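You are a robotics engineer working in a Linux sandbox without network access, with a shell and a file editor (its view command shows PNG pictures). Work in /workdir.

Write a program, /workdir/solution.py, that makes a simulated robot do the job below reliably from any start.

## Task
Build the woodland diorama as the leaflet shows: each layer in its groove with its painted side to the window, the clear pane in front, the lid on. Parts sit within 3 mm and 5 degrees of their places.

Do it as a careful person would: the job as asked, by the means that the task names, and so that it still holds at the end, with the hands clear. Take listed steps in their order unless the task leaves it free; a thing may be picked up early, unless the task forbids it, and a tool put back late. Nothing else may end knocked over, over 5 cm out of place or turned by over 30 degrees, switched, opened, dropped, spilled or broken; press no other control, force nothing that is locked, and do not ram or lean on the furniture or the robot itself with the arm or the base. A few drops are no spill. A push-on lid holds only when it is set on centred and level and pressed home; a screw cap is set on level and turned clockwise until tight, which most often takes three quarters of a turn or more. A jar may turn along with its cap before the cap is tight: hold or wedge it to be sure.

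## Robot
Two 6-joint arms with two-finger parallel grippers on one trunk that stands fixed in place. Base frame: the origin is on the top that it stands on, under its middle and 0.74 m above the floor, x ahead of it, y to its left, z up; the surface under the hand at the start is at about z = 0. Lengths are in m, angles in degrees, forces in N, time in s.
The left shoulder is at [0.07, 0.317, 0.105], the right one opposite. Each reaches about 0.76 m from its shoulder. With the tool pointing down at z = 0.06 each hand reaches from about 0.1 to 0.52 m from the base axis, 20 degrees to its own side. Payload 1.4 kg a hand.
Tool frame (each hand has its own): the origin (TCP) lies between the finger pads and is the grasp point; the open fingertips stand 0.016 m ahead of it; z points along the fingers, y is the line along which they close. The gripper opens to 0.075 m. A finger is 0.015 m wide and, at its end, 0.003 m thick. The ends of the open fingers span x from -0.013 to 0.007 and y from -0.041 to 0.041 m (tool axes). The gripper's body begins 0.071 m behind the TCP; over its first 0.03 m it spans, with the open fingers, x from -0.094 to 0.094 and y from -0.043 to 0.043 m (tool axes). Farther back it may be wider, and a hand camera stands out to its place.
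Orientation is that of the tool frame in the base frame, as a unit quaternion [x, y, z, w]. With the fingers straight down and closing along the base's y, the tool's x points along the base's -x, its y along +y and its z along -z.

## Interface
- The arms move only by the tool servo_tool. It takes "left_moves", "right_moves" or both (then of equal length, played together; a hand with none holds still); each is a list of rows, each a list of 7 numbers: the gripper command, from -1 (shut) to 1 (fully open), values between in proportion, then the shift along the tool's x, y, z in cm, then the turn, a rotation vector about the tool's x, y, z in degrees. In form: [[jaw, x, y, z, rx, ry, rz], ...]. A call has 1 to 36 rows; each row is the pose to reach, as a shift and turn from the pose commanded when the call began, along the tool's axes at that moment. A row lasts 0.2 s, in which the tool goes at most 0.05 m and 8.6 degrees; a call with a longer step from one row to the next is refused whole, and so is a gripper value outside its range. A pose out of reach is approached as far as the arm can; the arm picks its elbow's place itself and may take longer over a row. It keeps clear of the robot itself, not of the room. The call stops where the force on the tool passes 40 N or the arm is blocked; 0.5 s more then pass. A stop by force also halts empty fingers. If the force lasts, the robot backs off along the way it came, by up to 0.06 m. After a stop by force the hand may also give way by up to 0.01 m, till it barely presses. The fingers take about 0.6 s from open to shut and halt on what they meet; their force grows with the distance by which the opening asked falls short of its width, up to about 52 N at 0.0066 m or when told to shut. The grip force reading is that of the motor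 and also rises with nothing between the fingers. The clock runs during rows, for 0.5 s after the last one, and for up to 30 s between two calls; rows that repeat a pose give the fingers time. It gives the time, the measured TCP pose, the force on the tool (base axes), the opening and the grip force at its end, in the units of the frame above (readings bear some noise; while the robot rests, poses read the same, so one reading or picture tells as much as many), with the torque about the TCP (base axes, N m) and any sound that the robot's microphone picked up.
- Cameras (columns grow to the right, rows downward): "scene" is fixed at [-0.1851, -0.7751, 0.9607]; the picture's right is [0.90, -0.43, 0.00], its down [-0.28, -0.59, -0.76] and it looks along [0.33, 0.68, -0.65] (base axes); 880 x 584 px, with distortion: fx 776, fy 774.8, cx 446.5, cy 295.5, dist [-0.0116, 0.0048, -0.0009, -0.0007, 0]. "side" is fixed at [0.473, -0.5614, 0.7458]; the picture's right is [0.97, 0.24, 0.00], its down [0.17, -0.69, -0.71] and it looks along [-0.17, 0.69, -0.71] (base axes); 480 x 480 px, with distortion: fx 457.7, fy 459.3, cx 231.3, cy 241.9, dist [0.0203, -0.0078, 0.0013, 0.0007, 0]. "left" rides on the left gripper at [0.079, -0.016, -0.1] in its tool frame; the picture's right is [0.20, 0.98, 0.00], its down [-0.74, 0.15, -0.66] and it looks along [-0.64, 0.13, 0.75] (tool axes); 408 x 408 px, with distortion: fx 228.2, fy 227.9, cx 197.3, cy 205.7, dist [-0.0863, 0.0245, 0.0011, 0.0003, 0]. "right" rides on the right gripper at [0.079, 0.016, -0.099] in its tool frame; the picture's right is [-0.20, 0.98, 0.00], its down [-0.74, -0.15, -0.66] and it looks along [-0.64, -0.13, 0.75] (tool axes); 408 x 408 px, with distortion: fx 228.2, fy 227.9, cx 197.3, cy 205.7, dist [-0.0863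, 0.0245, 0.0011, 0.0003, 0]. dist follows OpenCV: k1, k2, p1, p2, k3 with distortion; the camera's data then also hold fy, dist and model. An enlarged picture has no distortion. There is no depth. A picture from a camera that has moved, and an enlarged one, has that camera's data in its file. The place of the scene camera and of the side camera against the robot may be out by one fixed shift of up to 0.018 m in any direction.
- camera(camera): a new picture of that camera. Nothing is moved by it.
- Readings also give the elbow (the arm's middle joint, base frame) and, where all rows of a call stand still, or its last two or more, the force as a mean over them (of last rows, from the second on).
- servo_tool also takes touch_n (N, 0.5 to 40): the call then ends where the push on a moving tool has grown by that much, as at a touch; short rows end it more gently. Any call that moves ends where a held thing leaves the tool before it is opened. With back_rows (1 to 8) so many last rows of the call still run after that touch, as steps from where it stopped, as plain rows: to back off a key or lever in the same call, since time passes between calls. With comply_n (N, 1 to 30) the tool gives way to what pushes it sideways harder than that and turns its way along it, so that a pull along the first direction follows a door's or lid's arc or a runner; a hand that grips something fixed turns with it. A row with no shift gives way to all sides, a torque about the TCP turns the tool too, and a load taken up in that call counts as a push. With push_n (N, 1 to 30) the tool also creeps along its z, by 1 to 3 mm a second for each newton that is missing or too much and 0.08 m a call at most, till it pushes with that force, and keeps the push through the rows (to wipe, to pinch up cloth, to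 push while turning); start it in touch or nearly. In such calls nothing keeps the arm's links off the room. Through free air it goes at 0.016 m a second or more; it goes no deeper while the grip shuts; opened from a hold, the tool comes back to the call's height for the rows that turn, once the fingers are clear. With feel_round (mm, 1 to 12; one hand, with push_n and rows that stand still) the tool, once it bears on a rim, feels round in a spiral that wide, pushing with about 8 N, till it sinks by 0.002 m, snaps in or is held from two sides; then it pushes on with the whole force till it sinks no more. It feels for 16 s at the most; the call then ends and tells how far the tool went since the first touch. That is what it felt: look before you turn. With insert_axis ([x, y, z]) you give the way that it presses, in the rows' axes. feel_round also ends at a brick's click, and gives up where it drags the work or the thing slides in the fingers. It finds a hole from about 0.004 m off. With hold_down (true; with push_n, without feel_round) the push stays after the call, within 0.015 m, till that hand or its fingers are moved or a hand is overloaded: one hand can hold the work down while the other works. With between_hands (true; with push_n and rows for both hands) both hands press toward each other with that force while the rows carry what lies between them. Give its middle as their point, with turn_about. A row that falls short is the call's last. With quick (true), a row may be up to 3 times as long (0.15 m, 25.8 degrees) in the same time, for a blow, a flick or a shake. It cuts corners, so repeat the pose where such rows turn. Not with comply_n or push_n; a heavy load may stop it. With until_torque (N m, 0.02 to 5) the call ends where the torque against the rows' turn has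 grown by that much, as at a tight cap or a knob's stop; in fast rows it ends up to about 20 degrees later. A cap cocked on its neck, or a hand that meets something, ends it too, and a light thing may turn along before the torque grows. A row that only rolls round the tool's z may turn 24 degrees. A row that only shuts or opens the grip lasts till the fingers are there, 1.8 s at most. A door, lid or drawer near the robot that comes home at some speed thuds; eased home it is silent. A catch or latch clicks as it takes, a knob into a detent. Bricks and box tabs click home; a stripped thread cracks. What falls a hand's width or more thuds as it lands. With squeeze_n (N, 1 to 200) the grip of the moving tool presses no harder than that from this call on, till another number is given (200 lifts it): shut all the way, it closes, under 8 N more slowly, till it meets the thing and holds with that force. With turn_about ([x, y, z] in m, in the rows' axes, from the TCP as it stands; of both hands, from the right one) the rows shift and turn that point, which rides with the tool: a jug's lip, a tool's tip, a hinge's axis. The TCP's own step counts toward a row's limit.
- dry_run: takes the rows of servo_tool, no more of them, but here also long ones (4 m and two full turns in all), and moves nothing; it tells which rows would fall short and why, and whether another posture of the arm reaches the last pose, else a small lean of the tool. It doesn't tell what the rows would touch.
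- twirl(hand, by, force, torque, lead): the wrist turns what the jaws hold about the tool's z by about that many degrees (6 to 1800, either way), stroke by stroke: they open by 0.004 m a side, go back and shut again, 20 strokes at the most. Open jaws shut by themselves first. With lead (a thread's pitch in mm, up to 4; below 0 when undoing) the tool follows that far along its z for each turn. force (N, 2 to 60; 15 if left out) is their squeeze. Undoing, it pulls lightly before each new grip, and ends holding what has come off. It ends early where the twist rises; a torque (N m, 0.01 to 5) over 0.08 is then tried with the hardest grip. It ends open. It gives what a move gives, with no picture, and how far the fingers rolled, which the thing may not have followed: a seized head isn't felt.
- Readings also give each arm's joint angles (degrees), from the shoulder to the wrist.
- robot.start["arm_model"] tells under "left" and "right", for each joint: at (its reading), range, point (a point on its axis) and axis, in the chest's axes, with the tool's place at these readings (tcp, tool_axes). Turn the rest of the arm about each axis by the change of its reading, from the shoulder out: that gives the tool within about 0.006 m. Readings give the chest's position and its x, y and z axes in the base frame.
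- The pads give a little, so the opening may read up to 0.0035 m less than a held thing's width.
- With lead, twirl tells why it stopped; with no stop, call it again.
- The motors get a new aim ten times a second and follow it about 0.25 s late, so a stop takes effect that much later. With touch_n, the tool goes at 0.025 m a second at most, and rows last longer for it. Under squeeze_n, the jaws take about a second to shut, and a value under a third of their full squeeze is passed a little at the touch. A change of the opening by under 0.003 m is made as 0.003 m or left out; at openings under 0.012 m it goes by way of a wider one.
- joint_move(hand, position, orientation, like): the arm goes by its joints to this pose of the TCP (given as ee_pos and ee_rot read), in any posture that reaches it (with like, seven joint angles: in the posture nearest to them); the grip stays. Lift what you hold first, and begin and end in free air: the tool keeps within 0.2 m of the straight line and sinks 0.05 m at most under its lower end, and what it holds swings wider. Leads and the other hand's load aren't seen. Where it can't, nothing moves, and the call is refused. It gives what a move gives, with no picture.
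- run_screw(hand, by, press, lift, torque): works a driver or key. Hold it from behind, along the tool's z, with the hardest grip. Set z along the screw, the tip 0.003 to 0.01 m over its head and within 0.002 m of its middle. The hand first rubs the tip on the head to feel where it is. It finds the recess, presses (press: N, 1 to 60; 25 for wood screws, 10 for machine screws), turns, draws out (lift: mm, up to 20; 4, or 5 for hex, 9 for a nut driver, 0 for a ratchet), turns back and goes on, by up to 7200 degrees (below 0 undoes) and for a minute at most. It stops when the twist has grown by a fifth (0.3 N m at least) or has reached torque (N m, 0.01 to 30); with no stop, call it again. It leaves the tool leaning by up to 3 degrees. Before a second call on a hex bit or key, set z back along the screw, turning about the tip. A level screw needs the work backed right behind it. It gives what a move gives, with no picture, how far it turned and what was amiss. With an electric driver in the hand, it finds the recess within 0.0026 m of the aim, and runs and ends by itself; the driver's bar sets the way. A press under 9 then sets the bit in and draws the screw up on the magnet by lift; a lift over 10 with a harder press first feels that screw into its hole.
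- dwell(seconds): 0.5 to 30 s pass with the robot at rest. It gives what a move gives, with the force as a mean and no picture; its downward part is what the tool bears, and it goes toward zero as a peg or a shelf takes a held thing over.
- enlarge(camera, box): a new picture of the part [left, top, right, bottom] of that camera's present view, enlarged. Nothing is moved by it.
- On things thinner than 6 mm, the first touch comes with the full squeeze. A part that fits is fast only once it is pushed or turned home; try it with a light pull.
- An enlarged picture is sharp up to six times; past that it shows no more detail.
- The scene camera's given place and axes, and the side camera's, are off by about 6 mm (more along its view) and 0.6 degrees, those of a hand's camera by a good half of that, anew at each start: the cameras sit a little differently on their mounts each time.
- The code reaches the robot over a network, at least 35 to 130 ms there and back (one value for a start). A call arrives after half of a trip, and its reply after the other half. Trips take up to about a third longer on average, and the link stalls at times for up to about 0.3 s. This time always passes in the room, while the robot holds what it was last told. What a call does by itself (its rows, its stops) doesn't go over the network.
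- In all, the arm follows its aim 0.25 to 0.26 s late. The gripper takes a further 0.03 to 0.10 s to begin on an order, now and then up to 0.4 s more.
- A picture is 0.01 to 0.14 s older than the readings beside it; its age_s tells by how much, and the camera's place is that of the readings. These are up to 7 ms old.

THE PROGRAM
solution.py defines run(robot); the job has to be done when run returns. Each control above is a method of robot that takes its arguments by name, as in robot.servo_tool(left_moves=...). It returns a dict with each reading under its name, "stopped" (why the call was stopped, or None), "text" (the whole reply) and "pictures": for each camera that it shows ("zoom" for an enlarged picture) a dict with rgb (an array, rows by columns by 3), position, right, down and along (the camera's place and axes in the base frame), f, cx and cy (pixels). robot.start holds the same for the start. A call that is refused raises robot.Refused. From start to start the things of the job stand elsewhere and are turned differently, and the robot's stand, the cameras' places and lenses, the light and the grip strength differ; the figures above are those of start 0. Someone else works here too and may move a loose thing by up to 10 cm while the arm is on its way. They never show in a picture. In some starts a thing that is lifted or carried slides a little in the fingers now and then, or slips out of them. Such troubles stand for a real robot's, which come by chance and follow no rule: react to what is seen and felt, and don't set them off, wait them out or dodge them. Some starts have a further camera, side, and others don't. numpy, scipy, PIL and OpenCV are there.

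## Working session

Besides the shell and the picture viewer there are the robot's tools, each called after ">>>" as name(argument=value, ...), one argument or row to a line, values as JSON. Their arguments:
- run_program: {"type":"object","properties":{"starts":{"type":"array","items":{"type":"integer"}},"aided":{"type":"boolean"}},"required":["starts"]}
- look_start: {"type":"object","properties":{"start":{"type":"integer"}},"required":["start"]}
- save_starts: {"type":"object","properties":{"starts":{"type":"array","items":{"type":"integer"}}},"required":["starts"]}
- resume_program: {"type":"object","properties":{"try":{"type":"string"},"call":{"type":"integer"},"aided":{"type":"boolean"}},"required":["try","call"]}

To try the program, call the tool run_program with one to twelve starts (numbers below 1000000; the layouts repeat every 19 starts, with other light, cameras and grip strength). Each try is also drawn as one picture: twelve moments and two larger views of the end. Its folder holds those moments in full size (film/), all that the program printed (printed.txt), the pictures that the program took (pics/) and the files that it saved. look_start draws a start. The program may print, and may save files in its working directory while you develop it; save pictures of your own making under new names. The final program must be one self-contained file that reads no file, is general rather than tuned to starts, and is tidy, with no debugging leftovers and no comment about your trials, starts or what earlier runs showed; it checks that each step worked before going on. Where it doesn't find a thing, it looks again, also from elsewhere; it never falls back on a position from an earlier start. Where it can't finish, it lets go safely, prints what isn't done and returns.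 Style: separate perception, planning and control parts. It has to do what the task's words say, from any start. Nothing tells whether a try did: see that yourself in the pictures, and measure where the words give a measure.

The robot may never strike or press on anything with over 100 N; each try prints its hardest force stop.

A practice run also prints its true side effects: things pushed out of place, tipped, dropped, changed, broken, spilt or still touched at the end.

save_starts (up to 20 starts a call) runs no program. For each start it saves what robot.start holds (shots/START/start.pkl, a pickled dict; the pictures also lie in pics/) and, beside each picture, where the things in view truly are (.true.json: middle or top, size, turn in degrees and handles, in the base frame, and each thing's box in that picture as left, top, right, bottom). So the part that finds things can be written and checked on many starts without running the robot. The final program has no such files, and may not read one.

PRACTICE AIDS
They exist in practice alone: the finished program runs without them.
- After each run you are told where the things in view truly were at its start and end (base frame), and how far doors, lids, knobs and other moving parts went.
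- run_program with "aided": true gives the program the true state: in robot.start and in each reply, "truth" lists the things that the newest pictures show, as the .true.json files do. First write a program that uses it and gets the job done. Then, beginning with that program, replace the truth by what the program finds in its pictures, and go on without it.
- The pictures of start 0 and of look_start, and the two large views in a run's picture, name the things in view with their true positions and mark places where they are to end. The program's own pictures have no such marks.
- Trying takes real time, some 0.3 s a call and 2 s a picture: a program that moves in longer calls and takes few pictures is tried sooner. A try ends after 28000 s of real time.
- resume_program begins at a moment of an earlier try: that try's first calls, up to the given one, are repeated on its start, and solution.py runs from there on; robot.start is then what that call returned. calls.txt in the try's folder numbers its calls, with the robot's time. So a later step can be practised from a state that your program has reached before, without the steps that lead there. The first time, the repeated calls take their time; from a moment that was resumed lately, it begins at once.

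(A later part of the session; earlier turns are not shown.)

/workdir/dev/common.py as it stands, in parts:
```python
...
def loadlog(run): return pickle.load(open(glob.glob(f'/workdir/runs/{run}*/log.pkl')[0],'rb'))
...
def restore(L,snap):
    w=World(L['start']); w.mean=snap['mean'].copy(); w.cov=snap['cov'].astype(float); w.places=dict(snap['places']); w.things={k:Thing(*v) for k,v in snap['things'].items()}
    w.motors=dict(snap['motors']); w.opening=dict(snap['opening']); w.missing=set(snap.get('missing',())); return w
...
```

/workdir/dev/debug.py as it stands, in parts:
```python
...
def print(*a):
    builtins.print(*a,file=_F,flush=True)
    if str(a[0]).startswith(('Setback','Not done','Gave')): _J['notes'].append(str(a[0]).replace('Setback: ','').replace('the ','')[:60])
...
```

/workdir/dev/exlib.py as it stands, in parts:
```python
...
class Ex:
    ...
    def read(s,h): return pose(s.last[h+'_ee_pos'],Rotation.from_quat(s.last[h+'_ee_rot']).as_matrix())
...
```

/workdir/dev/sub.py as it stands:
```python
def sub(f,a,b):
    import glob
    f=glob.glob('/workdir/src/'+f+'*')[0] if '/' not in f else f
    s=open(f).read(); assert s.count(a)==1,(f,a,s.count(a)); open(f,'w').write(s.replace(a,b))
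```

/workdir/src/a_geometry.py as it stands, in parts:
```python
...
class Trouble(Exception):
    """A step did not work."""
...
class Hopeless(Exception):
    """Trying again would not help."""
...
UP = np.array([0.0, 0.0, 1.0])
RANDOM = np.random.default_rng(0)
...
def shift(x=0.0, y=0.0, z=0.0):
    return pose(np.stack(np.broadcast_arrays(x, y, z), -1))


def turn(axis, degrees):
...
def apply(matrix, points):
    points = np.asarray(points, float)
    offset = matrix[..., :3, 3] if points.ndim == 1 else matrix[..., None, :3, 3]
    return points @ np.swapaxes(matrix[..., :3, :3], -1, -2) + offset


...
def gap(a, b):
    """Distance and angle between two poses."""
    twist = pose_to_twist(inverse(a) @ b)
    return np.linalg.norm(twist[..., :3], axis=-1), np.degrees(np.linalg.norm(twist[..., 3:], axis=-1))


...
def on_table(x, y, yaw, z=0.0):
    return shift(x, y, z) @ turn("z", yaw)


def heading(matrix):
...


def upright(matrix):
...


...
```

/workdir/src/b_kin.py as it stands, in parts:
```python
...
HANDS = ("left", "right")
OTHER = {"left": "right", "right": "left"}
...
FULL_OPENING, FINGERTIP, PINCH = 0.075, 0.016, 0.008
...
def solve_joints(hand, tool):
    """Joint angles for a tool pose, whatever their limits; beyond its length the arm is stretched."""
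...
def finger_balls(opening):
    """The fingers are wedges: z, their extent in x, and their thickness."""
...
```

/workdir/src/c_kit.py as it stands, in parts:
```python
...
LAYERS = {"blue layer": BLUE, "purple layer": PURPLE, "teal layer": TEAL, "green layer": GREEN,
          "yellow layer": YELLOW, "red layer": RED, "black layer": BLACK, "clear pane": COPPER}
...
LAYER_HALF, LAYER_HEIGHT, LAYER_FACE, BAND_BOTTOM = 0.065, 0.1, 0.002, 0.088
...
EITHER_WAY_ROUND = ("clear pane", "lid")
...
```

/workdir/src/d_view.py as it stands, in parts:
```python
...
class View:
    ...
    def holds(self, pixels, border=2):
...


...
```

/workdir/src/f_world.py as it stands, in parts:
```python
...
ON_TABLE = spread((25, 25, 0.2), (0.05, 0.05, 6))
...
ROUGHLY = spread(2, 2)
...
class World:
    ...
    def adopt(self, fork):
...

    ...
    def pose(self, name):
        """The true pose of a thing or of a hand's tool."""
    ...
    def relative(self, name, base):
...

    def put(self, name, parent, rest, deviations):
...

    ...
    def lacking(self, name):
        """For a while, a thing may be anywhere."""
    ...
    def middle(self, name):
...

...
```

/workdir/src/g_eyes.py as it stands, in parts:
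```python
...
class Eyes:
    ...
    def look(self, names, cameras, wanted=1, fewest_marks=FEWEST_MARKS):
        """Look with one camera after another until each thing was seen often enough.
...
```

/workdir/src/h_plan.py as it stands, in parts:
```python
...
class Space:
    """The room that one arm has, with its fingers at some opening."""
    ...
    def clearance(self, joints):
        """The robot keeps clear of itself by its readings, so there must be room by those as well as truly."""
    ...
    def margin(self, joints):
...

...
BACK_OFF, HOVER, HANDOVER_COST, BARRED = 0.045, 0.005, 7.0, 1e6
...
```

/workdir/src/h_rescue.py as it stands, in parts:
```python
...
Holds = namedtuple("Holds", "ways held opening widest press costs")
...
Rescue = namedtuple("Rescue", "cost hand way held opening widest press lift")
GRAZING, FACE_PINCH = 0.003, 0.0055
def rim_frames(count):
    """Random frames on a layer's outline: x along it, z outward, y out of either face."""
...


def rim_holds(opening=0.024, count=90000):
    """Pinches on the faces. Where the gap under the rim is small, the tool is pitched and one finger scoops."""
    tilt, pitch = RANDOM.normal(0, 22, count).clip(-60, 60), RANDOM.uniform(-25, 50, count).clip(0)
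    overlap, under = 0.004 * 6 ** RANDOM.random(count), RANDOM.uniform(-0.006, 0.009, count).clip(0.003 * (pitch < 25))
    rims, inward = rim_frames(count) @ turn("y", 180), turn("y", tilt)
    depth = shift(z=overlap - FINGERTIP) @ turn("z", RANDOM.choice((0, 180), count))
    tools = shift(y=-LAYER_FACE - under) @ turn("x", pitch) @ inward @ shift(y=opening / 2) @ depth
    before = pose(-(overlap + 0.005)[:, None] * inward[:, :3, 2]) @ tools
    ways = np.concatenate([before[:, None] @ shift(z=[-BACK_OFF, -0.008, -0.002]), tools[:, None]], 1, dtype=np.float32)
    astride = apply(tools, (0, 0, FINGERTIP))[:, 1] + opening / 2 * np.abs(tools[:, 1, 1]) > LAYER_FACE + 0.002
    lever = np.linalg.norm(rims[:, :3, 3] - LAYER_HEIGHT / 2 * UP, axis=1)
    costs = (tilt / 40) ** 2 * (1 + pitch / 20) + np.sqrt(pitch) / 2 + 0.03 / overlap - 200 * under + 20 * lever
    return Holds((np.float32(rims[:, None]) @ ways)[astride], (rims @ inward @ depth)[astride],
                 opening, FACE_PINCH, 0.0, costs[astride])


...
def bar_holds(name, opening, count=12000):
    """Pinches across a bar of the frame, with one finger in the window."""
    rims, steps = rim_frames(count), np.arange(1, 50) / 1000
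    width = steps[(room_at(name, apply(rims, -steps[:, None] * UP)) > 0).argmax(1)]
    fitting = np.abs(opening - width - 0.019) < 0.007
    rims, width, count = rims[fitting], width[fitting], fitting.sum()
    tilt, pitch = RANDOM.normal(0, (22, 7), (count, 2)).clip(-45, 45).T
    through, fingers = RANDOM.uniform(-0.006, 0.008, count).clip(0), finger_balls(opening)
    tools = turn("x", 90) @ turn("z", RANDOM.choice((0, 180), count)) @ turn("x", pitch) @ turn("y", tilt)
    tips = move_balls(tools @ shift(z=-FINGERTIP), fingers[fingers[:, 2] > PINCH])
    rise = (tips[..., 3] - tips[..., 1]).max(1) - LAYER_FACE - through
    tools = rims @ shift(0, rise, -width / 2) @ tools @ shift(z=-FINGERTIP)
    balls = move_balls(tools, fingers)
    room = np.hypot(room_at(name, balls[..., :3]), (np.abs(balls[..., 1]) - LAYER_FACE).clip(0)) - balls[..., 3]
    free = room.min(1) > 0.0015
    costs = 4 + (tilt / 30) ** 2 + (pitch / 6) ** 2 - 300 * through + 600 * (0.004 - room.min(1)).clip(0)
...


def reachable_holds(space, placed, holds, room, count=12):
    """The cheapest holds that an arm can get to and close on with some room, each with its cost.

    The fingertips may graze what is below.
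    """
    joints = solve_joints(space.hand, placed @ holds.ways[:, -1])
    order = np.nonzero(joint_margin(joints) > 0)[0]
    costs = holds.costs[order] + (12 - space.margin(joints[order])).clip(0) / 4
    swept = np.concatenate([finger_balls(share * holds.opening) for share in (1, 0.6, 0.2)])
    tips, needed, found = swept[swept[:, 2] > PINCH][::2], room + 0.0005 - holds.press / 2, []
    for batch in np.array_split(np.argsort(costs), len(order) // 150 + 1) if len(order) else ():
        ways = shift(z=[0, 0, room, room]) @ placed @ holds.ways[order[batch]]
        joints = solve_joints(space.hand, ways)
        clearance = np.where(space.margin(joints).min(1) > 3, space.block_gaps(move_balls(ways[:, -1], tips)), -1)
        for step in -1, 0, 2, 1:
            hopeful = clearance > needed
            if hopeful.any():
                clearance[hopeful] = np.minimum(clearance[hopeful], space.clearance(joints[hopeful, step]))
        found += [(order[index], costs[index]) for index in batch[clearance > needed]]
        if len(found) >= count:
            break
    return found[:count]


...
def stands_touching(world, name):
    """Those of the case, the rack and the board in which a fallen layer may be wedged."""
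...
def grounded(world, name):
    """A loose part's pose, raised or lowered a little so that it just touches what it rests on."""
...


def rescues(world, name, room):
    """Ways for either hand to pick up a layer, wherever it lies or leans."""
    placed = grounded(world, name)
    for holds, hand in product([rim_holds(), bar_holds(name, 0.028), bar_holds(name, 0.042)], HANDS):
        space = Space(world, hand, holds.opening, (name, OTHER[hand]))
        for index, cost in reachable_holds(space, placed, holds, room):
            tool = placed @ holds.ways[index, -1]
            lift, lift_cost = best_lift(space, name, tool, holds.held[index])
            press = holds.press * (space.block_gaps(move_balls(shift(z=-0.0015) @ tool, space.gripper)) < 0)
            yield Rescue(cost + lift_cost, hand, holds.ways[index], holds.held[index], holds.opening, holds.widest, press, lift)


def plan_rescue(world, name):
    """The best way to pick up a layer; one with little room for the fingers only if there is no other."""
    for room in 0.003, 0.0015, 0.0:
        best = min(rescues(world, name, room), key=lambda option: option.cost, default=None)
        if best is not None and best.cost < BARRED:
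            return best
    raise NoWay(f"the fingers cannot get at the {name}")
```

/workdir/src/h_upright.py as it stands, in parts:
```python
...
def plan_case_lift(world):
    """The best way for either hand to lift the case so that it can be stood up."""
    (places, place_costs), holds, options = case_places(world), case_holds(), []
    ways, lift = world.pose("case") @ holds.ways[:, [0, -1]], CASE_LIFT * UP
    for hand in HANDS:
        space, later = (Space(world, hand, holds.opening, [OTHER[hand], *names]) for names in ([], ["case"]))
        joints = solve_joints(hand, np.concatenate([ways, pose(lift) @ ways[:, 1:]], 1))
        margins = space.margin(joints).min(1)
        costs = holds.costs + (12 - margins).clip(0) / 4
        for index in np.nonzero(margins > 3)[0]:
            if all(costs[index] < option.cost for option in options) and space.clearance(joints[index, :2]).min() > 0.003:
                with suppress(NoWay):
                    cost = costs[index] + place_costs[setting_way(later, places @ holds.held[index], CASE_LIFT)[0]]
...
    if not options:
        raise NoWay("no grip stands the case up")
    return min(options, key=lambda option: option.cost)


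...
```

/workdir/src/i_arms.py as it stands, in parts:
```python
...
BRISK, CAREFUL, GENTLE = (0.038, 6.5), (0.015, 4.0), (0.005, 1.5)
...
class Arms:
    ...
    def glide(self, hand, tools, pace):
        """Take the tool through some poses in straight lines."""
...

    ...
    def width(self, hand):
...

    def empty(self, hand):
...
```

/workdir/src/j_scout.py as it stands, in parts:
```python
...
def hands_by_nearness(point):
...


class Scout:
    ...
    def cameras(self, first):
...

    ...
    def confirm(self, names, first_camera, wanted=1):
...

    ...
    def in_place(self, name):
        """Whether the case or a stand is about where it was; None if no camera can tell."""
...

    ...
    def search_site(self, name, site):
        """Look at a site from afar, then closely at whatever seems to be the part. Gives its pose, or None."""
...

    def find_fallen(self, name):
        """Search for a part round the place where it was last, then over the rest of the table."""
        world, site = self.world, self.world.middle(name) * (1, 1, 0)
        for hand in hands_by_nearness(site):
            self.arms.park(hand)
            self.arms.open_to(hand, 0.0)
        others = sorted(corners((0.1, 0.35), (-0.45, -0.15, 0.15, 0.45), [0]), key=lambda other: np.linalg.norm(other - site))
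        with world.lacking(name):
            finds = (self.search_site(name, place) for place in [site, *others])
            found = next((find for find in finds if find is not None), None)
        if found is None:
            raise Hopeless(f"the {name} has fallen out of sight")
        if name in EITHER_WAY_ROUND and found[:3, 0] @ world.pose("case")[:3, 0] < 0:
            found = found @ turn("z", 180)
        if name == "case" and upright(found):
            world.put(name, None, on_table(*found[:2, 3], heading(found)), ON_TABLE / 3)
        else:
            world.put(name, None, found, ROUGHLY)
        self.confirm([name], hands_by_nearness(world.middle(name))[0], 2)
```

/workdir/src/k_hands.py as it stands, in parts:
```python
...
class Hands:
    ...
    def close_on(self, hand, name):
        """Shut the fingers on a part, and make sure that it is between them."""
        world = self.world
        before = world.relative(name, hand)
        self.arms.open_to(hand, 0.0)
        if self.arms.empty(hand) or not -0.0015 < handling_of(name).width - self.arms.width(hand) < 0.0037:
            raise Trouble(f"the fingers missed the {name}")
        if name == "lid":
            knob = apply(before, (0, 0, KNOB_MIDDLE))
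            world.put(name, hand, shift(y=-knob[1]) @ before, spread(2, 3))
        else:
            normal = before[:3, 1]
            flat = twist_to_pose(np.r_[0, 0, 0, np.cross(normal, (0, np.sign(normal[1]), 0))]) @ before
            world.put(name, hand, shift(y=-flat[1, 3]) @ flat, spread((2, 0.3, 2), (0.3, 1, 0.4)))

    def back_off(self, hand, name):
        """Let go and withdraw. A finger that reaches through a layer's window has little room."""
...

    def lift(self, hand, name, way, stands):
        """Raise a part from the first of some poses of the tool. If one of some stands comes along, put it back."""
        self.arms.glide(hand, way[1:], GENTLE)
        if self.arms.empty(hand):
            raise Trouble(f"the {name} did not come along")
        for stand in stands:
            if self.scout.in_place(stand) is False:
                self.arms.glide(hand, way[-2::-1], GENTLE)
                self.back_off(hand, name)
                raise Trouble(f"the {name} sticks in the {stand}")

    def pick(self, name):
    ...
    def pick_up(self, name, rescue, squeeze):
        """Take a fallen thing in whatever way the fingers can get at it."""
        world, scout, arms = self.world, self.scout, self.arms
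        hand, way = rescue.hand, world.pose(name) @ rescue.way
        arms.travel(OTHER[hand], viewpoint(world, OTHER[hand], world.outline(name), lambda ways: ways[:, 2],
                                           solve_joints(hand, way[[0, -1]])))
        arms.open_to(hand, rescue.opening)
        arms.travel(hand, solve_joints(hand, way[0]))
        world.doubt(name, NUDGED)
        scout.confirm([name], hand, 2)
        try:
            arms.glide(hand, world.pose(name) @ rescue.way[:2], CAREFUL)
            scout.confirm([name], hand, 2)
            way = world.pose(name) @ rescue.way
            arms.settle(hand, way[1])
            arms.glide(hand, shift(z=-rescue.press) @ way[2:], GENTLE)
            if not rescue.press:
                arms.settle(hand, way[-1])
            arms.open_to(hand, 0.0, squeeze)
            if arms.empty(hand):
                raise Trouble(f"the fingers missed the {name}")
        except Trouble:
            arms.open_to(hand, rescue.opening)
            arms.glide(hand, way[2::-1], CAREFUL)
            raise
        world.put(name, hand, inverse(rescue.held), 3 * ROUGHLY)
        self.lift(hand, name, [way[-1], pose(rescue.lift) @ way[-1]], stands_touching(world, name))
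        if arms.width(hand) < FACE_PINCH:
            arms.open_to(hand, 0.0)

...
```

```bash
cd /workdir && python - <<'EOF'
exec(open('/workdir/dev/sub.py').read())
sub('k_','''    def lift(self, hand, name, way, stands):
        """Raise a part from the first of some poses of the tool. If one of some stands comes along, put it back."""
        self.arms.glide(hand, way[1:], GENTLE)
        if self.arms.empty(hand):
            raise Trouble(f"the {name} did not come along")
        for stand in stands:
            if self.scout.in_place(stand) is False:
                self.arms.glide(hand, way[-2::-1], GENTLE)
                self.back_off(hand, name)
                raise Trouble(f"the {name} sticks in the {stand}")
''','''    def lift(self, hand, name, way, stands, widest=FULL_OPENING):
        """Raise a part from the first of some poses of the tool. If a stand or a second part comes along, put it back."""
        arms = self.arms
        arms.glide(hand, way[1:], GENTLE)
        if arms.empty(hand):
            raise Trouble(f"the {name} did not come along")
        if arms.width(hand) > widest or any(self.scout.in_place(stand) is False for stand in stands):
            arms.glide(hand, way[-2::-1], GENTLE)
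            self.back_off(hand, name)
            raise Trouble(f"the {name} does not come free")
''')
sub('k_','stands_touching(world, name))','stands_touching(world, name), rescue.widest)')
sub('h_r','''    return Holds(tools[free, None] @ shift(z=[-BACK_OFF, -0.018, -0.008, 0]), tools[free], opening, opening, GRAZING, costs[free])''',
'''    return Holds(tools[free, None] @ shift(z=[-BACK_OFF, -0.018, -0.008, 0]), tools[free],
                 opening, opening, GRAZING, costs[free])''')
sub('h_u','''                    options.append(Rescue(cost, hand, holds.ways[index], holds.held[index], holds.opening, holds.widest, 0.0, lift))''',
'''                    options.append(Rescue(cost, hand, holds.ways[index], holds.held[index],
                                          holds.opening, holds.widest, 0.0, lift))''')
sub('j_','''        with world.lacking(name):
            finds = (self.search_site(name, place) for place in [site, *others])
            found = next((find for find in finds if find is not None), None)
        if found is None:
            raise Hopeless(f"the {name} has fallen out of sight")
        if name in EITHER_WAY_ROUND and found[:3, 0] @ world.pose("case")[:3, 0] < 0:
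            found = found @ turn("z", 180)
        if name == "case" and upright(found):
            world.put(name, None, on_table(*found[:2, 3], heading(found)), ON_TABLE / 3)
        else:
            world.put(name, None, found, ROUGHLY)
        self.confirm([name], hands_by_nearness(world.middle(name))[0], 2)
''','''        for place in site, site, *others, site:
            with world.lacking(name):
                found = self.search_site(name, place)
            if found is not None and self.adopt(name, found):
                return
        raise Hopeless(f"the {name} has fallen out of sight")
''')
sub('j_','''    def find_fallen(self, name):''','''    def adopt(self, name, found):
        """Take a pose that was found as a thing's own. Gives whether the thing's edges bear it out."""
        world = self.world
        if name in EITHER_WAY_ROUND and found[:3, 0] @ world.pose("case")[:3, 0] < 0:
            found = found @ turn("z", 180)
        if name == "case" and upright(found):
            world.put(name, None, on_table(*found[:2, 3], heading(found)), ON_TABLE / 3)
        else:
            world.put(name, None, found, ROUGHLY)
        return self.eyes.look([name], self.cameras(hands_by_nearness(world.middle(name))[0]), 2)[0]

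    def find_fallen(self, name):''')
EOF
export OMP_NUM_THREADS=1 OPENBLAS_NUM_THREADS=1; (timeout 560 python dev/t_res.py '035_start1[134]' all > /tmp/a.txt 2>&1 &) ; timeout 560 python dev/t_res.py '035_start9' all; sleep 45; cat /tmp/a.txt; sed -n 1,135p src/f_world.py
```

```text
035_start9 148 blue l rack [ 6 54 57] n [-0.    0.96 -0.27] 3.7 right open0.024 tip[53  0 17] pitch0 1s
035_start9 198 blue l rack [ 6 58 57] n [-0.    0.99 -0.16] 5.2 right open0.024 tip[58  0  9] pitch0 1s
035_start9 251 blue l rack [ 7 61 57] n [-0.01  0.99 -0.12] 2.3 left open0.024 tip[65  0 82] pitch0 1s
035_start9 297 blue l rack [ 6 61 57] n [ 0.    1.   -0.09] 2.5 left open0.024 tip[69  0 83] pitch0 1s
035_start11 132 blue l rack [34 55 56] n [-0.01  0.97 -0.25] 1.6 left open0.024 tip[50  0 82] pitch0 1s
035_start11 187 blue l rack [33 60 57] n [-0.01  0.99 -0.11] 1.7 right open0.024 tip[44  0 83] pitch0 1s
035_start11 232 blue l rack [34 59 57] n [-0.    0.99 -0.1 ] 1.4 left open0.024 tip[41  0 80] pitch0 1s
035_start11 273 blue l rack [36 60 58] n [-0.01  0.99 -0.11] 1.2 right open0.024 tip[44  0 60] pitch0 1s
035_start11 368 purple rack [-115 -246    6] n [0.01 0.   1.  ] 3.5 right open0.042 tip[41 -3 87] pitch0 1s
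035_start11 446 green  rack [-3 92 65] n [-0.02  0.89  0.46] NONE 4s
035_start11 549 green  rack [-4 90 68] n [-0.    0.88  0.48] 4.7 right open0.024 tip[18  0 94] pitch0 1s
035_start13 130 blue l rack [-40  -1  71] n [-0.01  0.88  0.47] 0.9 left open0.024 tip[-39   0  77] pitch0 1s
035_start13 200 green  rack [ 3 77 57] n [0.   0.99 0.15] NONE 2s
035_start13 242 green  rack [ 4 73 59] n [0.01 1.   0.09] 12.0 left open0.028 tip[-59  -6  24] pitch0 2s
035_start13 284 green  rack [ 4 76 57] n [-0.    0.99  0.11] NONE 2s
035_start13 326 green  rack [ 3 75 57] n [0.01 0.99 0.11] NONE 2s
035_start14 130 blue l case [  0 152   2] n [-0.01  0.   -1.  ] NONE 2s
035_start14 164 blue l case [  0 152   2] n [-0.01  0.   -1.  ] NONE 2s
035_start14 198 blue l case [  1 152   2] n [-0.01  0.   -1.  ] NONE 2s
035_start14 232 blue l case [  0 153   2] n [-0.01  0.   -1.  ] NONE 2s
035_start14 271 teal l board [-167  -29    7] n [-0.05 -0.    1.  ] 2.1 right open0.042 tip[25 -8 87] pitch0 1s
035_start14 348 red la rack [30 51 29] n [0.23 0.09 0.97] 1.9 left open0.028 tip[-59  -9  58] pitch0 1s


# ======================================================================
# Perception: what is believed about the things, the arms and the cameras
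# ======================================================================

Thing = namedtuple("Thing", "parent rest")

ON_TABLE = spread((25, 25, 0.2), (0.05, 0.05, 6))
IN_SLOT = spread((3, 0.5, 0.3), (1.5, 0.2, 0.5))
LET_GO = spread((0.7, 0.5, 5), (0.5, 1, 0.3))
SEATED = spread((0.7, 0.5, 0.3), (0.5, 0.2, 0.3))
NUDGED = spread((2, 2, 0), (0, 0, 1))
ROUGHLY = spread(2, 2)
MODEL_ERROR = spread(0.2, 0.1)
GREAT_DOUBT = 0.014
JOINT_PLAY = np.array([0.15, 0.12, 0.15, 0.25, 0.25, 0.3])


class World:
    """One Kalman filter over the things' poses and the errors of the arms and cameras.

    A thing rides on its parent: the table (None), another thing or a hand.
    """

    def __init__(self, start):
        self.mean, self.cov, self.places = np.zeros(0), np.zeros((0, 0)), {}
        self.things, self.motors, self.opening = {}, {}, {}
        self.missing, self.inspected = {"case", *SLOTS}, set()
        self.cameras = {name: View(name, picture) for name, picture in start["pictures"].items()}
        self.mounts = {hand: inverse(read_pose(start, hand)) @ self.cameras[hand].pose for hand in HANDS}
        for name in self.cameras:
            if name in HANDS:
                self.forget_bend(name)
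            else:
                self.reset((name, "mount"), spread(13, 0.8))
        self.note_readings(start)

    def fork(self):
        """A copy that can come to believe something else. The cameras stay shared."""
        return copy.deepcopy(self, {id(self.cameras): self.cameras})

    def adopt(self, fork):
        vars(self).update(vars(fork))

    def forget_bend(self, hand):
        """Start afresh on how an arm and its camera differ from their readings."""
        self.reset((hand, "mount"), spread(3, 0.4))
        self.reset((hand, "offset"), [1.2, 1.5, 2, 2, 2, 2])
        self.reset((hand, "sag"), [0, 0.12, 0.2, 0.5, 0.5, 0.5])
        self.reset((hand, "slack"), [0, 0.2, 0.2, 0.4, 0.4, 0.4])
        self.reset((hand, "play"), JOINT_PLAY)

    def reset(self, key, deviations):
        """Start some unknowns afresh, at zero."""
        if key not in self.places:
            self.places[key] = len(self.mean) + np.arange(len(deviations))
            self.mean, self.cov = np.pad(self.mean, (0, len(deviations))), np.pad(self.cov, (0, len(deviations)))
        self.fade(key, np.zeros(len(deviations)), deviations)

    def fade(self, key, keep, deviations):
        """Keep only a share of what is known about some unknowns, and add doubt."""
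        place = self.places[key]
        self.mean[place] *= keep
        self.cov[:, place] *= keep
        self.cov[place] *= keep[:, None]
        self.cov[place, place] += np.square(deviations)

    def doubt(self, name, deviations):
        self.fade(name, np.ones(6), deviations)

    def doubt_grip(self, name):
        """A held part may have slid between the fingers, or swung about the pinch."""
        pinch = self.relative(self.things[name].parent, name) @ shift(z=PINCH)
        slides = spread((1.5, 0.5, 1.5), (2, 6, 4)) if name not in LAYERS else spread((3, 0.1, 3), (0.1, 5, 0.1))
        twists = np.array([pose_to_twist(pinch @ twist_to_pose(slide) @ inverse(pinch)) for slide in np.diag(slides / 100)])
        self.cov[np.ix_(self.places[name], self.places[name])] += 1e4 * twists.T @ twists

    def value(self, key):
        return self.mean[self.places[key]]

    def note_readings(self, readings):
        for hand in HANDS:
            motors = solve_joints(hand, read_pose(readings, hand))
            keep = np.exp(-np.abs(motors - self.motors.get(hand, motors)) / 20)
            self.fade((hand, "play"), keep, JOINT_PLAY * np.sqrt(1 - keep ** 2))
            self.motors[hand], self.opening[hand] = motors, round(readings[hand + "_width"], 3)

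    def bend(self, hand, joints):
        """What the true joint angles have more than the motors read."""
        torques = gravity_torques(hand, joints)
        return (self.value((hand, "offset")) + self.value((hand, "play")) + self.value((hand, "sag")) * torques
                + self.value((hand, "slack")) * np.tanh(torques / 0.05))

    def joints(self, hand):
        return self.motors[hand] + self.bend(hand, self.motors[hand])

    def motors_for(self, hand, joints):
        return joints - self.bend(hand, joints - self.bend(hand, joints))

    def mount(self, hand):
        return self.mounts[hand] @ twist_to_pose(self.value((hand, "mount")))

    def camera_pose(self, name):
        if name in HANDS:
            return self.pose(name) @ self.mount(name)
        return self.cameras[name].pose @ twist_to_pose(self.value((name, "mount")))

    def pose(self, name):
        """The true pose of a thing or of a hand's tool."""
        if name is None:
            return np.eye(4)
        if name in HANDS:
            return tool_pose(name, self.joints(name))
        thing = self.things[name]
        return self.pose(thing.parent) @ thing.rest @ twist_to_pose(self.value(name))

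    def relative(self, name, base):
        return inverse(self.pose(base)) @ self.pose(name)

    def put(self, name, parent, rest, deviations):
        self.things[name] = Thing(parent, rest)
        self.inspected.discard(name)
        self.reset(name, deviations)

    def move(self, name, change):
        """Believe a thing to be a known step away, and keep all that was learnt."""
        (parent, rest), learnt = self.things[name], twist_to_pose(self.value(name))
        self.things[name] = Thing(parent, rest @ learnt @ change @ inverse(learnt))
        return self

    @contextmanager
    def lacking(self, name):
        """For a while, a thing may be anywhere."""
        thing = self.things.pop(name)
```

```bash
cd /workdir && python - <<'EOF'
exec(open('/workdir/dev/sub.py').read())
sub('h_r','''    astride = apply(tools, (0, 0, FINGERTIP))[:, 1] + opening / 2 * np.abs(tools[:, 1, 1]) > LAYER_FACE + 0.002
''','''    astride = apply(tools, FINGERTIP * UP)[:, 1] + opening / 2 * np.abs(tools[:, 1, 1]) > LAYER_FACE + 0.002
    held = rims @ inward @ depth
    x, _, z = np.abs(apply(held, FINGERTIP * UP) - LAYER_HEIGHT / 2 * UP).T
    astride &= (x < LAYER_HALF - 0.003) & (z < LAYER_HEIGHT / 2 - 0.003)
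''')
sub('h_r','''    return Holds((np.float32(rims[:, None]) @ ways)[astride], (rims @ inward @ depth)[astride],
                 opening, FACE_PINCH, 0.0, costs[astride])''','''    return Holds((np.float32(rims[:, None]) @ ways)[astride], held[astride], opening, FACE_PINCH, 0.0, costs[astride])''')
EOF
cat > dev/t_c.py <<'EOF'
exec(open('/workdir/dev/common.py').read())
L=loadlog('035_start13'); name='green layer'
for i in 200,284:
  w=restore(L,L['log'][i]['world']); print({n:np.round(w.relative(n,'rack')[:3,3]*1000).tolist() for n in LAYERS if w.things[n].parent in('rack',None)},w.pose('rack')[:3,3])
  for room in .003,.0015,0,-.001:
    o=[r for k in range(8) for r in rescues(w,name,room)]
    print(room,len(o),[(round(r.cost,1),r.hand,np.round(apply(r.held,(0,0,FINGERTIP))*1000).tolist(),r.held[:3,2].round(2).tolist(),round(gap(r.way[-1],r.held)[1])) for r in sorted(o,key=lambda r:r.cost)[:2]])
EOF
python dev/t_c.py | sed 's/np.float64//g'
```

```text
{'purple layer': [0.0, -112.0, 8.0], 'green layer': [3.0, 84.0, 8.0], 'yellow layer': [0.0, -23.0, 8.0], 'red layer': [0.0, 68.0, 8.0], 'black layer': [0.0, -68.0, 8.0]} [ 0.3343  0.4093 -0.0004]
0.003 0 []
0.0015 2 [((6.5), 'left', [60.0, 0.0, 7.0], [-0.51, 0.0, -0.86], 0), ((7.7), 'left', [61.0, 0.0, 10.0], [-0.52, 0.0, -0.85], 0)]
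0 8 [((5.5), 'left', [59.0, 0.0, 11.0], [-0.55, 0.0, -0.84], 0), ((6.4), 'left', [60.0, 0.0, 13.0], [-0.5, 0.0, -0.87], 0)]
-0.001 96 [((2.1), 'left', [42.0, -0.0, 78.0], [0.16, -0.0, -0.99], 0), ((2.2), 'left', [-36.0, 0.0, 77.0], [-0.16, 0.0, -0.99], 0)]
{'purple layer': [0.0, -112.0, 8.0], 'green layer': [3.0, 81.0, 8.0], 'yellow layer': [0.0, -23.0, 8.0], 'red layer': [0.0, 68.0, 8.0], 'black layer': [0.0, -68.0, 8.0]} [ 0.3453  0.4159 -0.0004]
0.003 0 []
0.0015 0 []
0 0 []
-0.001 96 [((2.5), 'left', [-31.0, 0.0, 78.0], [-0.19, 0.0, -0.98], 0), ((2.6), 'left', [29.0, -0.0, 79.0], [0.17, -0.0, -0.99], 0)]
```

```bash
cd /workdir && sed -n 1,55p src/g_eyes.py; sed -n 88,125p src/g_eyes.py; sed -n 148,210p src/f_world.py
```

```text
# ======================================================================
# Perception: taking pictures and learning from them
# ======================================================================

GOOD_FIT, FEWEST_MARKS = 0.52, 25
STANDING = ("case", "rack", "board", "leaflet")


class Eyes:
    def __init__(self, robot, world):
        self.robot, self.world = robot, world
        self.fixed = [camera for camera in world.cameras if camera not in HANDS]
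        for camera in self.fixed:
            world.cameras[camera] = View(camera, robot.start["pictures"][camera], self.colour_cast(camera))

    def colour_cast(self, camera):
        """The tint that a fixed camera gives to the robot's white arms."""
        view = self.world.cameras[camera]
        links = np.concatenate([self.world.robot_balls(hand) for hand in HANDS])
        pixels = view.pixels(apply(inverse(view.pose), links[links[:, 3] > 0.04, :3]))
        colours = sample(cv2.blur(view.smooth, (5, 5)), pixels[view.holds(pixels)])
        white = colours[(colours.max(1) < 250) & (colours.min(1) > np.maximum(110, 0.8 * colours.max(1)))]
        return np.median(white / white.mean(1, keepdims=True), 0) if len(white) > 2 else 1.0

    def whole(self, camera):
        return View(camera, self.robot.camera(camera=camera)["pictures"][camera], self.world.cameras[camera].cast)

    def close_up(self, camera, names):
        return self.enlarged(camera, np.concatenate([apply(self.world.pose(name), MODELS[name].points) for name in names]))

    def enlarged(self, camera, points):
        view = self.world.cameras[camera]
        pixels = view.pixels(apply(inverse(self.world.camera_pose(camera)), points))
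        pixels = pixels[view.holds(pixels)] if view.holds(pixels).any() else np.array([(0, 0), view.size])
        low, high = pixels.min(0) - 14, pixels.max(0) + 14
        half = view.size / 2 * np.clip(((high - low) / view.size).max(), 1 / 5, 1)
        middle = np.clip((low + high) / 2, half, view.size - half)
        reply = self.robot.enlarge(camera=camera, box=np.r_[middle - half, middle + half].round().astype(int).tolist())
        return View(camera, reply["pictures"]["zoom"], view.cast)

    def marks_in_view(self, camera, name):
        sight = self.world.sight(self.world.cameras[camera], name)
        return 2 * len(sight.borders(self.world.in_camera(camera, name)(), every=2)[0])

    def measure(self, view, name, fewest_marks=FEWEST_MARKS):
        """Learn from a view. True if the thing shows where expected, False if not, None if it is hidden."""
        fit = self.world.fit(view, name)
        if fit.count < fewest_marks:
            return None
        if fit.score > GOOD_FIT:
            self.world.learn(self.world.in_camera(view.camera, name), fit)
        return bool(fit.score > GOOD_FIT)

                if merit > max(best_merit, 1.18):
                    best, best_merit = (place, fit), merit
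        if best:
            trial.put(name, None, best[0], ON_TABLE)
            fit = max(best[1], trial.fit(view, name), key=trial.sight(view, name).merit)
            trial.learn(trial.in_camera(view.camera, name), fit)
            trial.missing.discard(name)
            self.world.adopt(trial)
        return best is not None

    def tell_lookalikes_apart(self):
        """Of the case's poses that look alike, believe the one that suits all cameras best."""
        views = [self.close_up(camera, ["case"]) for camera in self.world.cameras
                 if self.marks_in_view(camera, "case") > 2 * FEWEST_MARKS]
        placed, trials = self.world.pose("case"), []
        for change in CASE_LOOKALIKES:
            trial, merit = self.world.fork(), 0.02 * np.allclose(change, np.eye(4))
            trial.put("case", None, placed @ change, ON_TABLE / 8 if upright(placed) else ROUGHLY)
            for view in views:
                fit = trial.fit(view, "case")
                merit += trial.sight(view, "case").merit(fit)
                if fit.score > GOOD_FIT:
                    trial.learn(trial.in_camera(view.camera, "case"), fit)
            trials.append((merit, trial))
        self.world.adopt(max(trials, key=lambda pair: pair[0])[1])
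        self.world.inspected.add("case")

    def take_in(self, view, first=None):
        """Measure the standing things that are known, and search the view for the others. Gives those that seemed moved."""
        known = sorted(set(STANDING) & set(self.world.things), key=lambda name: (name != first, STANDING.index(name)))
        moved = [name for name in known if self.measure(view, name, 2 * FEWEST_MARKS) is False and name != "leaflet"]
        for name in STANDING:
            if name in moved or name not in known:
                self.search(view, name)
        return moved

    def glimpse(self, view):
        """A glimpse is a view with the world as it was believed to be then."""

    def off_seat(self, name):
        """How far a part's lower corners are from their places, in the case's axes."""
        return apply(self.relative(name, "case"), MODELS[name].feet) - apply(SEATS[name], MODELS[name].feet)

    def holder(self, name):
        parent = self.things[name].parent
        return parent if parent in HANDS else None

    def riders(self, name):
        return [other for other, thing in self.things.items() if thing.parent == name]

    def bodies(self, without):
        return [(MODELS[name], self.pose(name)) for name in self.things if name != without]

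    def robot_balls(self, hand):
        return np.concatenate(arm_balls(hand, self.joints(hand), gripper_balls(hand, self.opening[hand])))

    def sight(self, view, name):
        """What a view should show of a thing and of what rides on it."""
        back = inverse(self.pose(name))
        bodies = {other: (MODELS[other], back @ self.pose(other)) for other in self.things}
        members = [bodies.pop(other) for other in [name] + self.riders(name)]
        balls = np.concatenate([POLE_BALLS] + [self.robot_balls(hand) for hand in HANDS])
        return Sight(view, members, list(bodies.values()), move_balls(inverse(self.camera_pose(view.camera)), balls))

    def in_camera(self, camera, name):
        return lambda: inverse(self.camera_pose(camera)) @ self.pose(name)

    def fit(self, view, name, quick=False):
        expected, _, cov = self.sensitivity(self.in_camera(view.camera, name))
        if not quick and name in PITCHES and np.sqrt(cov[0, 0] + cov[1, 1]) > GREAT_DOUBT:
            return fit_widely(self.sight(view, name), expected, cov, PITCHES[name])
        return fit_edges(self.sight(view, name), expected, cov)

    def sensitivity(self, measure):
        """A pose that depends on the unknowns, how its twist changes with them, and its covariance."""
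        expected = measure()
        back, slopes = inverse(expected), np.zeros((6, len(self.mean)))
        for place in self.places.values():
            kept = self.mean[place]
            self.mean[place] = kept + 1e-5
            matters = np.abs(measure() - expected).max() > 1e-12
            for index, nudge in zip(place, np.eye(6) * 1e-5) if matters else ():
                self.mean[place] = kept + nudge
                slopes[:, index] = (back @ measure())[(0, 1, 2, 2, 0, 1), (3, 3, 3, 1, 2, 0)] / 1e-5
            self.mean[place] = kept
        return expected, slopes, slopes @ self.cov @ slopes.T + np.diag(MODEL_ERROR ** 2)

    def learn(self, measure, fit):
        """Take in a fit that began from the present belief about a pose."""
        before = self.mean.copy()
        for _ in range(2):
            expected, slopes, prior = self.sensitivity(measure)
            gain = self.cov @ slopes.T @ np.linalg.inv(prior)
            self.mean = before + gain @ (pose_to_twist(inverse(expected) @ fit.pose) + slopes @ (self.mean - before))
        weight = np.linalg.solve(np.eye(6) + fit.information @ prior, fit.information)
        self.cov = self.cov - self.cov @ slopes.T @ weight @ slopes @ self.cov
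        self.cov = (self.cov + self.cov.T) / 2


def read_pose(readings, hand):
    return pose(readings[hand + "_ee_pos"], Rotation.from_quat(readings[hand + "_ee_rot"]).as_matrix())
```

```bash
cd /workdir && python - <<'EOF'
exec(open('/workdir/dev/sub.py').read())
sub('h_r','for share in (1, 0.6, 0.2)])','for share in (1, 0.66, 0.33, 0)])')
sub('h_r','''def reachable_holds(''','''def shoves(placed, count=30000):
    """Strokes of the shut fingertips that slide a leaning layer sideways, so that it juts out beside what it leans on."""
    pitch, tilt, roll = RANDOM.uniform((-40, -75, 0), (40, 75, 360), (count, 3)).T
    rims = rim_frames(count) @ turn("y", 180)
    tools = turn("x", pitch) @ turn("y", tilt) @ turn("z", roll) @ shift(z=-FINGERTIP)
    ways = rims[:, None] @ shift(z=[-0.014, -0.014, -0.008, 0.021]) @ tools[:, None] @ shift(z=[-BACK_OFF, 0, 0, 0])
    level = (np.abs((placed @ rims)[:, 2, 2]) < 0.25) & (abs(placed[2, 1]) < 0.8)
    costs = (pitch / 25) ** 2 + (tilt / 50) ** 2 + 80 * (placed @ rims)[:, 2, 3]
    return Holds(ways[level], ways[level, 2], 0.0, 0.0, 0.0, costs[level])


def reachable_holds(''')
sub('h_r','''def rescues(world, name, room):
    """Ways for either hand to pick up a layer, wherever it lies or leans."""
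    placed = grounded(world, name)
    for holds, hand in product([rim_holds(), bar_holds(name, 0.028), bar_holds(name, 0.042)], HANDS):
''','''def rescues(world, name, placed, kinds, room):
    """Ways for either hand to get at a layer with some kinds of holds."""
    for holds, hand in product(kinds, HANDS):
''')
sub('h_r','''    """The best way to pick up a layer; one with little room for the fingers only if there is no other."""
    for room in 0.003, 0.0015, 0.0:
        best = min(rescues(world, name, room), key=lambda option: option.cost, default=None)
''','''    """The best way to pick up a layer, wherever it lies or leans, or else to shove it."""
    placed, pinches = grounded(world, name), [rim_holds(), bar_holds(name, 0.028), bar_holds(name, 0.042)]
    for room, kinds in product((0.003, 0.001), (pinches, [shoves(placed)])):
        best = min(rescues(world, name, placed, kinds, room), key=lambda option: option.cost, default=None)
''')
sub('k_','''                raise Trouble(f"the fingers missed the {name}")
        except''','''                raise Trouble(f"the fingers missed the {name}" if rescue.opening else f"the {name} had to be shoved first")
        except''')
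EOF
python - <<'EOF'
import re
s=open('/workdir/src/b_kin.py').read(); print(re.findall(r'.*(?:FINGERTIP|PINCH).*=.*',s))
exec(open('/workdir/dev/common.py').read())
sw=np.concatenate([finger_balls(share * .024) for share in (1, 0.66, 0.33, 0)]); print(np.round(sw[sw[:,2]>PINCH][::2]*1000,1)[:20].tolist())
EOF
export OMP_NUM_THREADS=1 OPENBLAS_NUM_THREADS=1; (timeout 560 python dev/t_res.py '035_start1[13]' all > /tmp/a.txt 2>&1 &) ; timeout 560 python dev/t_res.py '035_start9' all; sleep 25; cat /tmp/a.txt
```

```text
['FULL_OPENING, FINGERTIP, PINCH = 0.075, 0.016, 0.008']
[[-4.5, -13.5, 14.5, 1.5], [-1.0, -13.5, 14.5, 1.5], [2.5, -13.5, 14.5, 1.5], [-2.8, 13.5, 14.5, 1.5], [0.8, 13.5, 14.5, 1.5], [-9.0, -14.0, 10.0, 2.0], [-4.2, -14.0, 10.0, 2.0], [0.6, -14.0, 10.0, 2.0], [-9.0, 14.0, 10.0, 2.0], [-4.2, 14.0, 10.0, 2.0], [0.6, 14.0, 10.0, 2.0], [-4.5, -9.4, 14.5, 1.5], [-1.0, -9.4, 14.5, 1.5], [2.5, -9.4, 14.5, 1.5], [-2.8, 9.4, 14.5, 1.5], [0.8, 9.4, 14.5, 1.5], [-9.0, -9.9, 10.0, 2.0], [-4.2, -9.9, 10.0, 2.0], [0.6, -9.9, 10.0, 2.0], [-9.0, 9.9, 10.0, 2.0]]
035_start9 148 blue l rack [ 6 54 57] n [-0.    0.96 -0.27] 3.7 right open0.024 tip[53  0 17] pitch0 1s
035_start9 198 blue l rack [ 6 58 57] n [-0.    0.99 -0.16] 5.6 right open0.024 tip[59  0 10] pitch0 1s
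035_start9 251 blue l rack [ 7 61 57] n [-0.01  0.99 -0.12] 8.8 right open0.024 tip[62  0 16] pitch0 2s
035_start9 297 blue l rack [ 6 61 57] n [ 0.    1.   -0.09] 7.4 right open0.024 tip[62  0 67] pitch0 2s
035_start11 132 blue l rack [34 55 56] n [-0.01  0.97 -0.25] 1.6 left open0.024 tip[50  0 82] pitch0 1s
035_start11 187 blue l rack [33 60 57] n [-0.01  0.99 -0.11] 1.4 right open0.024 tip[45  0 52] pitch0 1s
035_start11 232 blue l rack [34 59 57] n [-0.    0.99 -0.1 ] 1.9 right open0.024 tip[48  0 74] pitch0 1s
035_start11 273 blue l rack [36 60 58] n [-0.01  0.99 -0.11] 1.6 left open0.024 tip[45  0 80] pitch0 1s
035_start11 368 purple rack [-115 -246    6] n [0.01 0.   1.  ] 4.1 right open0.042 tip[29 -2 87] pitch0 1s
035_start11 446 green  rack [-3 92 65] n [-0.02  0.89  0.46] 5.4 right open0.0 tip[-73   0  70] pitch0 3s
035_start11 549 green  rack [-4 90 68] n [-0.    0.88  0.48] 4.8 right open0.024 tip[-24   0  94] pitch0 2s
035_start13 130 blue l rack [-40  -1  71] n [-0.01  0.88  0.47] 0.9 left open0.024 tip[-29   0  78] pitch0 1s
035_start13 200 green  rack [ 3 77 57] n [0.   0.99 0.15] NONE 2s
035_start13 242 green  rack [ 4 73 59] n [0.01 1.   0.09] NONE 2s
035_start13 284 green  rack [ 4 76 57] n [-0.    0.99  0.11] NONE 2s
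035_start13 326 green  rack [ 3 75 57] n [0.01 0.99 0.11] NONE 2s
```

```bash
cd /workdir && cat > dev/t_c.py <<'EOF'
exec(open('/workdir/dev/common.py').read())
L=loadlog('035_start13'); name='green layer'
for i in 200,284:
  w=restore(L,L['log'][i]['world']); placed=grounded(w,name); H=shoves(placed)
  for hand in HANDS:
    sp=Space(w,hand,0.0,(name,OTHER[hand])); J=solve_joints(hand,placed@H.ways); m=sp.margin(J).min(1); ok=np.nonzero(m>3)[0]
    print(hand,len(m),len(ok))
    if len(ok):
        c=np.array([sp.clearance(J[k]) for k in ok]); o=np.argsort(-c.min(1))[:5]
        for k in o: print(np.round(c[k]*1000,1),np.round(apply(H.held[ok[k]],FINGERTIP*UP)*1000),H.held[ok[k]][:3,2].round(2),H.held[ok[k]][:3,0].round(2),round(H.costs[ok[k]],1))
EOF
python dev/t_c.py
```

```text
left 15094 1167
[39.4  8.3  2.4 -2.3] [-73.   0.  92.] [ 0.25  0.11 -0.96] [-0.21 -0.96 -0.16] 10.9
[39.7  2.8 -2.  -2.4] [-73.   0.  91.] [ 0.37  0.09 -0.93] [-0.92 -0.08 -0.37] 9.9
[10.3  7.5  1.5 -2.4] [-73.   0.  91.] [ 0.66  0.54 -0.52] [-0.5  -0.2  -0.84] 10.7
[18.8  7.8  1.8 -2.5] [-73.   0.  89.] [ 0.31  0.14 -0.94] [ 0.45 -0.89  0.02] 10.5
[-2.1  8.   2.  -2.5] [-73.   0.  92.] [ 0.67  0.51 -0.54] [-0.37 -0.4  -0.84] 10.5
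right 15094 80
[-23.6 -10.6 -10.5 -17.3] [73.  0. 89.] [-0.92  0.39 -0.08] [ 0.27  0.47 -0.84] 8.4
[-23.  -24.9 -24.9 -25.1] [73.  0. 84.] [-0.93  0.34 -0.14] [ 0.37  0.82 -0.44] 7.9
[-18.  -20.4 -20.4 -25.4] [73.  0. 82.] [-0.92  0.32 -0.22] [ 0.38  0.87 -0.32] 7.7
[-18.  -23.9 -26.5 -20.3] [73.  0. 88.] [-0.87  0.38 -0.32] [ 0.43  0.89 -0.12] 8.6
[-27.  -24.5 -25.4 -22.5] [73.  0. 87.] [-0.82  0.55 -0.14] [ 0.36  0.32 -0.87] 9.3
left 15092 1089
[42.2 14.4  8.4 -2. ] [73.  0. 92.] [-0.23  0.15 -0.96] [-0.35 -0.93 -0.07] 11.9
[39.6  7.6  1.6 -2. ] [-73.   0.  92.] [ 0.24  0.13 -0.96] [-0.07 -0.99 -0.15] 11.4
[43.2  8.2  2.7 -2.2] [73.  0. 89.] [-0.4   0.24 -0.88] [ 0.9  -0.08 -0.43] 10.7
[42.  15.   9.  -2.3] [73.  0. 91.] [-0.24  0.2  -0.95] [-0.1  -0.98 -0.18] 12.3
[41.8 11.9  5.9 -2.4] [73.  0. 90.] [-0.58  0.25 -0.78] [ 0.77 -0.13 -0.62] 9.7
right 15092 5
[-31.1 -31.6 -31.  -34.5] [73.  0. 90.] [-0.83  0.56 -0.06] [ 0.47  0.63 -0.61] 9.5
[-43.5 -35.8 -32.3 -21.4] [73.  0. 87.] [-0.81  0.57 -0.16] [ 0.59  0.81 -0.07] 9.5
[-44.  -38.4 -42.2 -33.2] [73.  0. 92.] [-0.82  0.57  0.01] [ 0.44  0.63 -0.64] 9.8
[-44.  -42.6 -38.9 -19.4] [73.  0. 71.] [-0.77  0.62 -0.14] [0.55 0.76 0.33] 8.6
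[-45.  -42.1 -38.1 -18.6] [73.  0. 71.] [-0.78  0.63 -0.  ] [ 0.6   0.74 -0.32] 8.6
```

```bash
cd /workdir && python - <<'EOF'
exec(open('/workdir/dev/sub.py').read())
sub('h_r','''    pitch, tilt, roll = RANDOM.uniform((-40, -75, 0), (40, 75, 360), (count, 3)).T
''','''    aside, pitch, tilt, roll = RANDOM.uniform((-0.004, -35, -75, 0), (0.004, 35, 75, 360), (count, 4)).T
''')
sub('h_r','''    tools = turn("x", pitch) @ turn("y", tilt) @ turn("z", roll) @ shift(z=-FINGERTIP)
''','''    tools = turn("y", tilt) @ turn("x", pitch) @ turn("z", roll) @ shift(aside, 0, -FINGERTIP)
''')
sub('h_r','costs = (pitch / 25) ** 2 + (tilt / 50) ** 2 + 80','costs = (aside / 0.002) ** 2 + (pitch / 25) ** 2 + (tilt / 50) ** 2 + 50')
sub('h_r','def shoves(placed, count=30000)','def shoves(placed, count=90000)')
EOF
export OMP_NUM_THREADS=1 OPENBLAS_NUM_THREADS=1; python dev/t_c.py | grep -A4 left
```

```text
left 44815 3431
[25.5 11.7 11.7  0.2] [75.  2. 15.] [-0.6   0.07 -0.8 ] [-0.65 -0.63  0.43] 4.1
[30.2  5.5  1.8 -1.1] [73.  3.  9.] [-0.32 -0.09 -0.94] [-0.06 -0.99  0.12] 5.6
[ 5.  -0.6  2.1 -2. ] [74. -0. 89.] [-0.23  0.55 -0.8 ] [-0.94  0.09  0.33] 9.0
[42.9  7.1  2.4 -2. ] [73. -0. 90.] [-0.37  0.57 -0.73] [ 0.93  0.16 -0.34] 8.4
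--
left 45014 3234
[39.  -1.1 -2.  -2. ] [-70.   0.  92.] [ 0.37  0.21 -0.91] [-0.91 -0.14 -0.4 ] 9.3
[39.1  2.  -2.  -2. ] [-73.  -0.  91.] [ 0.3   0.28 -0.91] [-0.79 -0.46 -0.4 ] 7.4
[41.4  0.7 -1.9 -2. ] [-70.   0.  94.] [ 0.47  0.54 -0.7 ] [-0.81 -0.06 -0.59] 10.4
[38.9  6.5  0.9 -2.1] [-73.   1.  91.] [ 0.31  0.42 -0.85] [-0.3  -0.81 -0.51] 8.1
```

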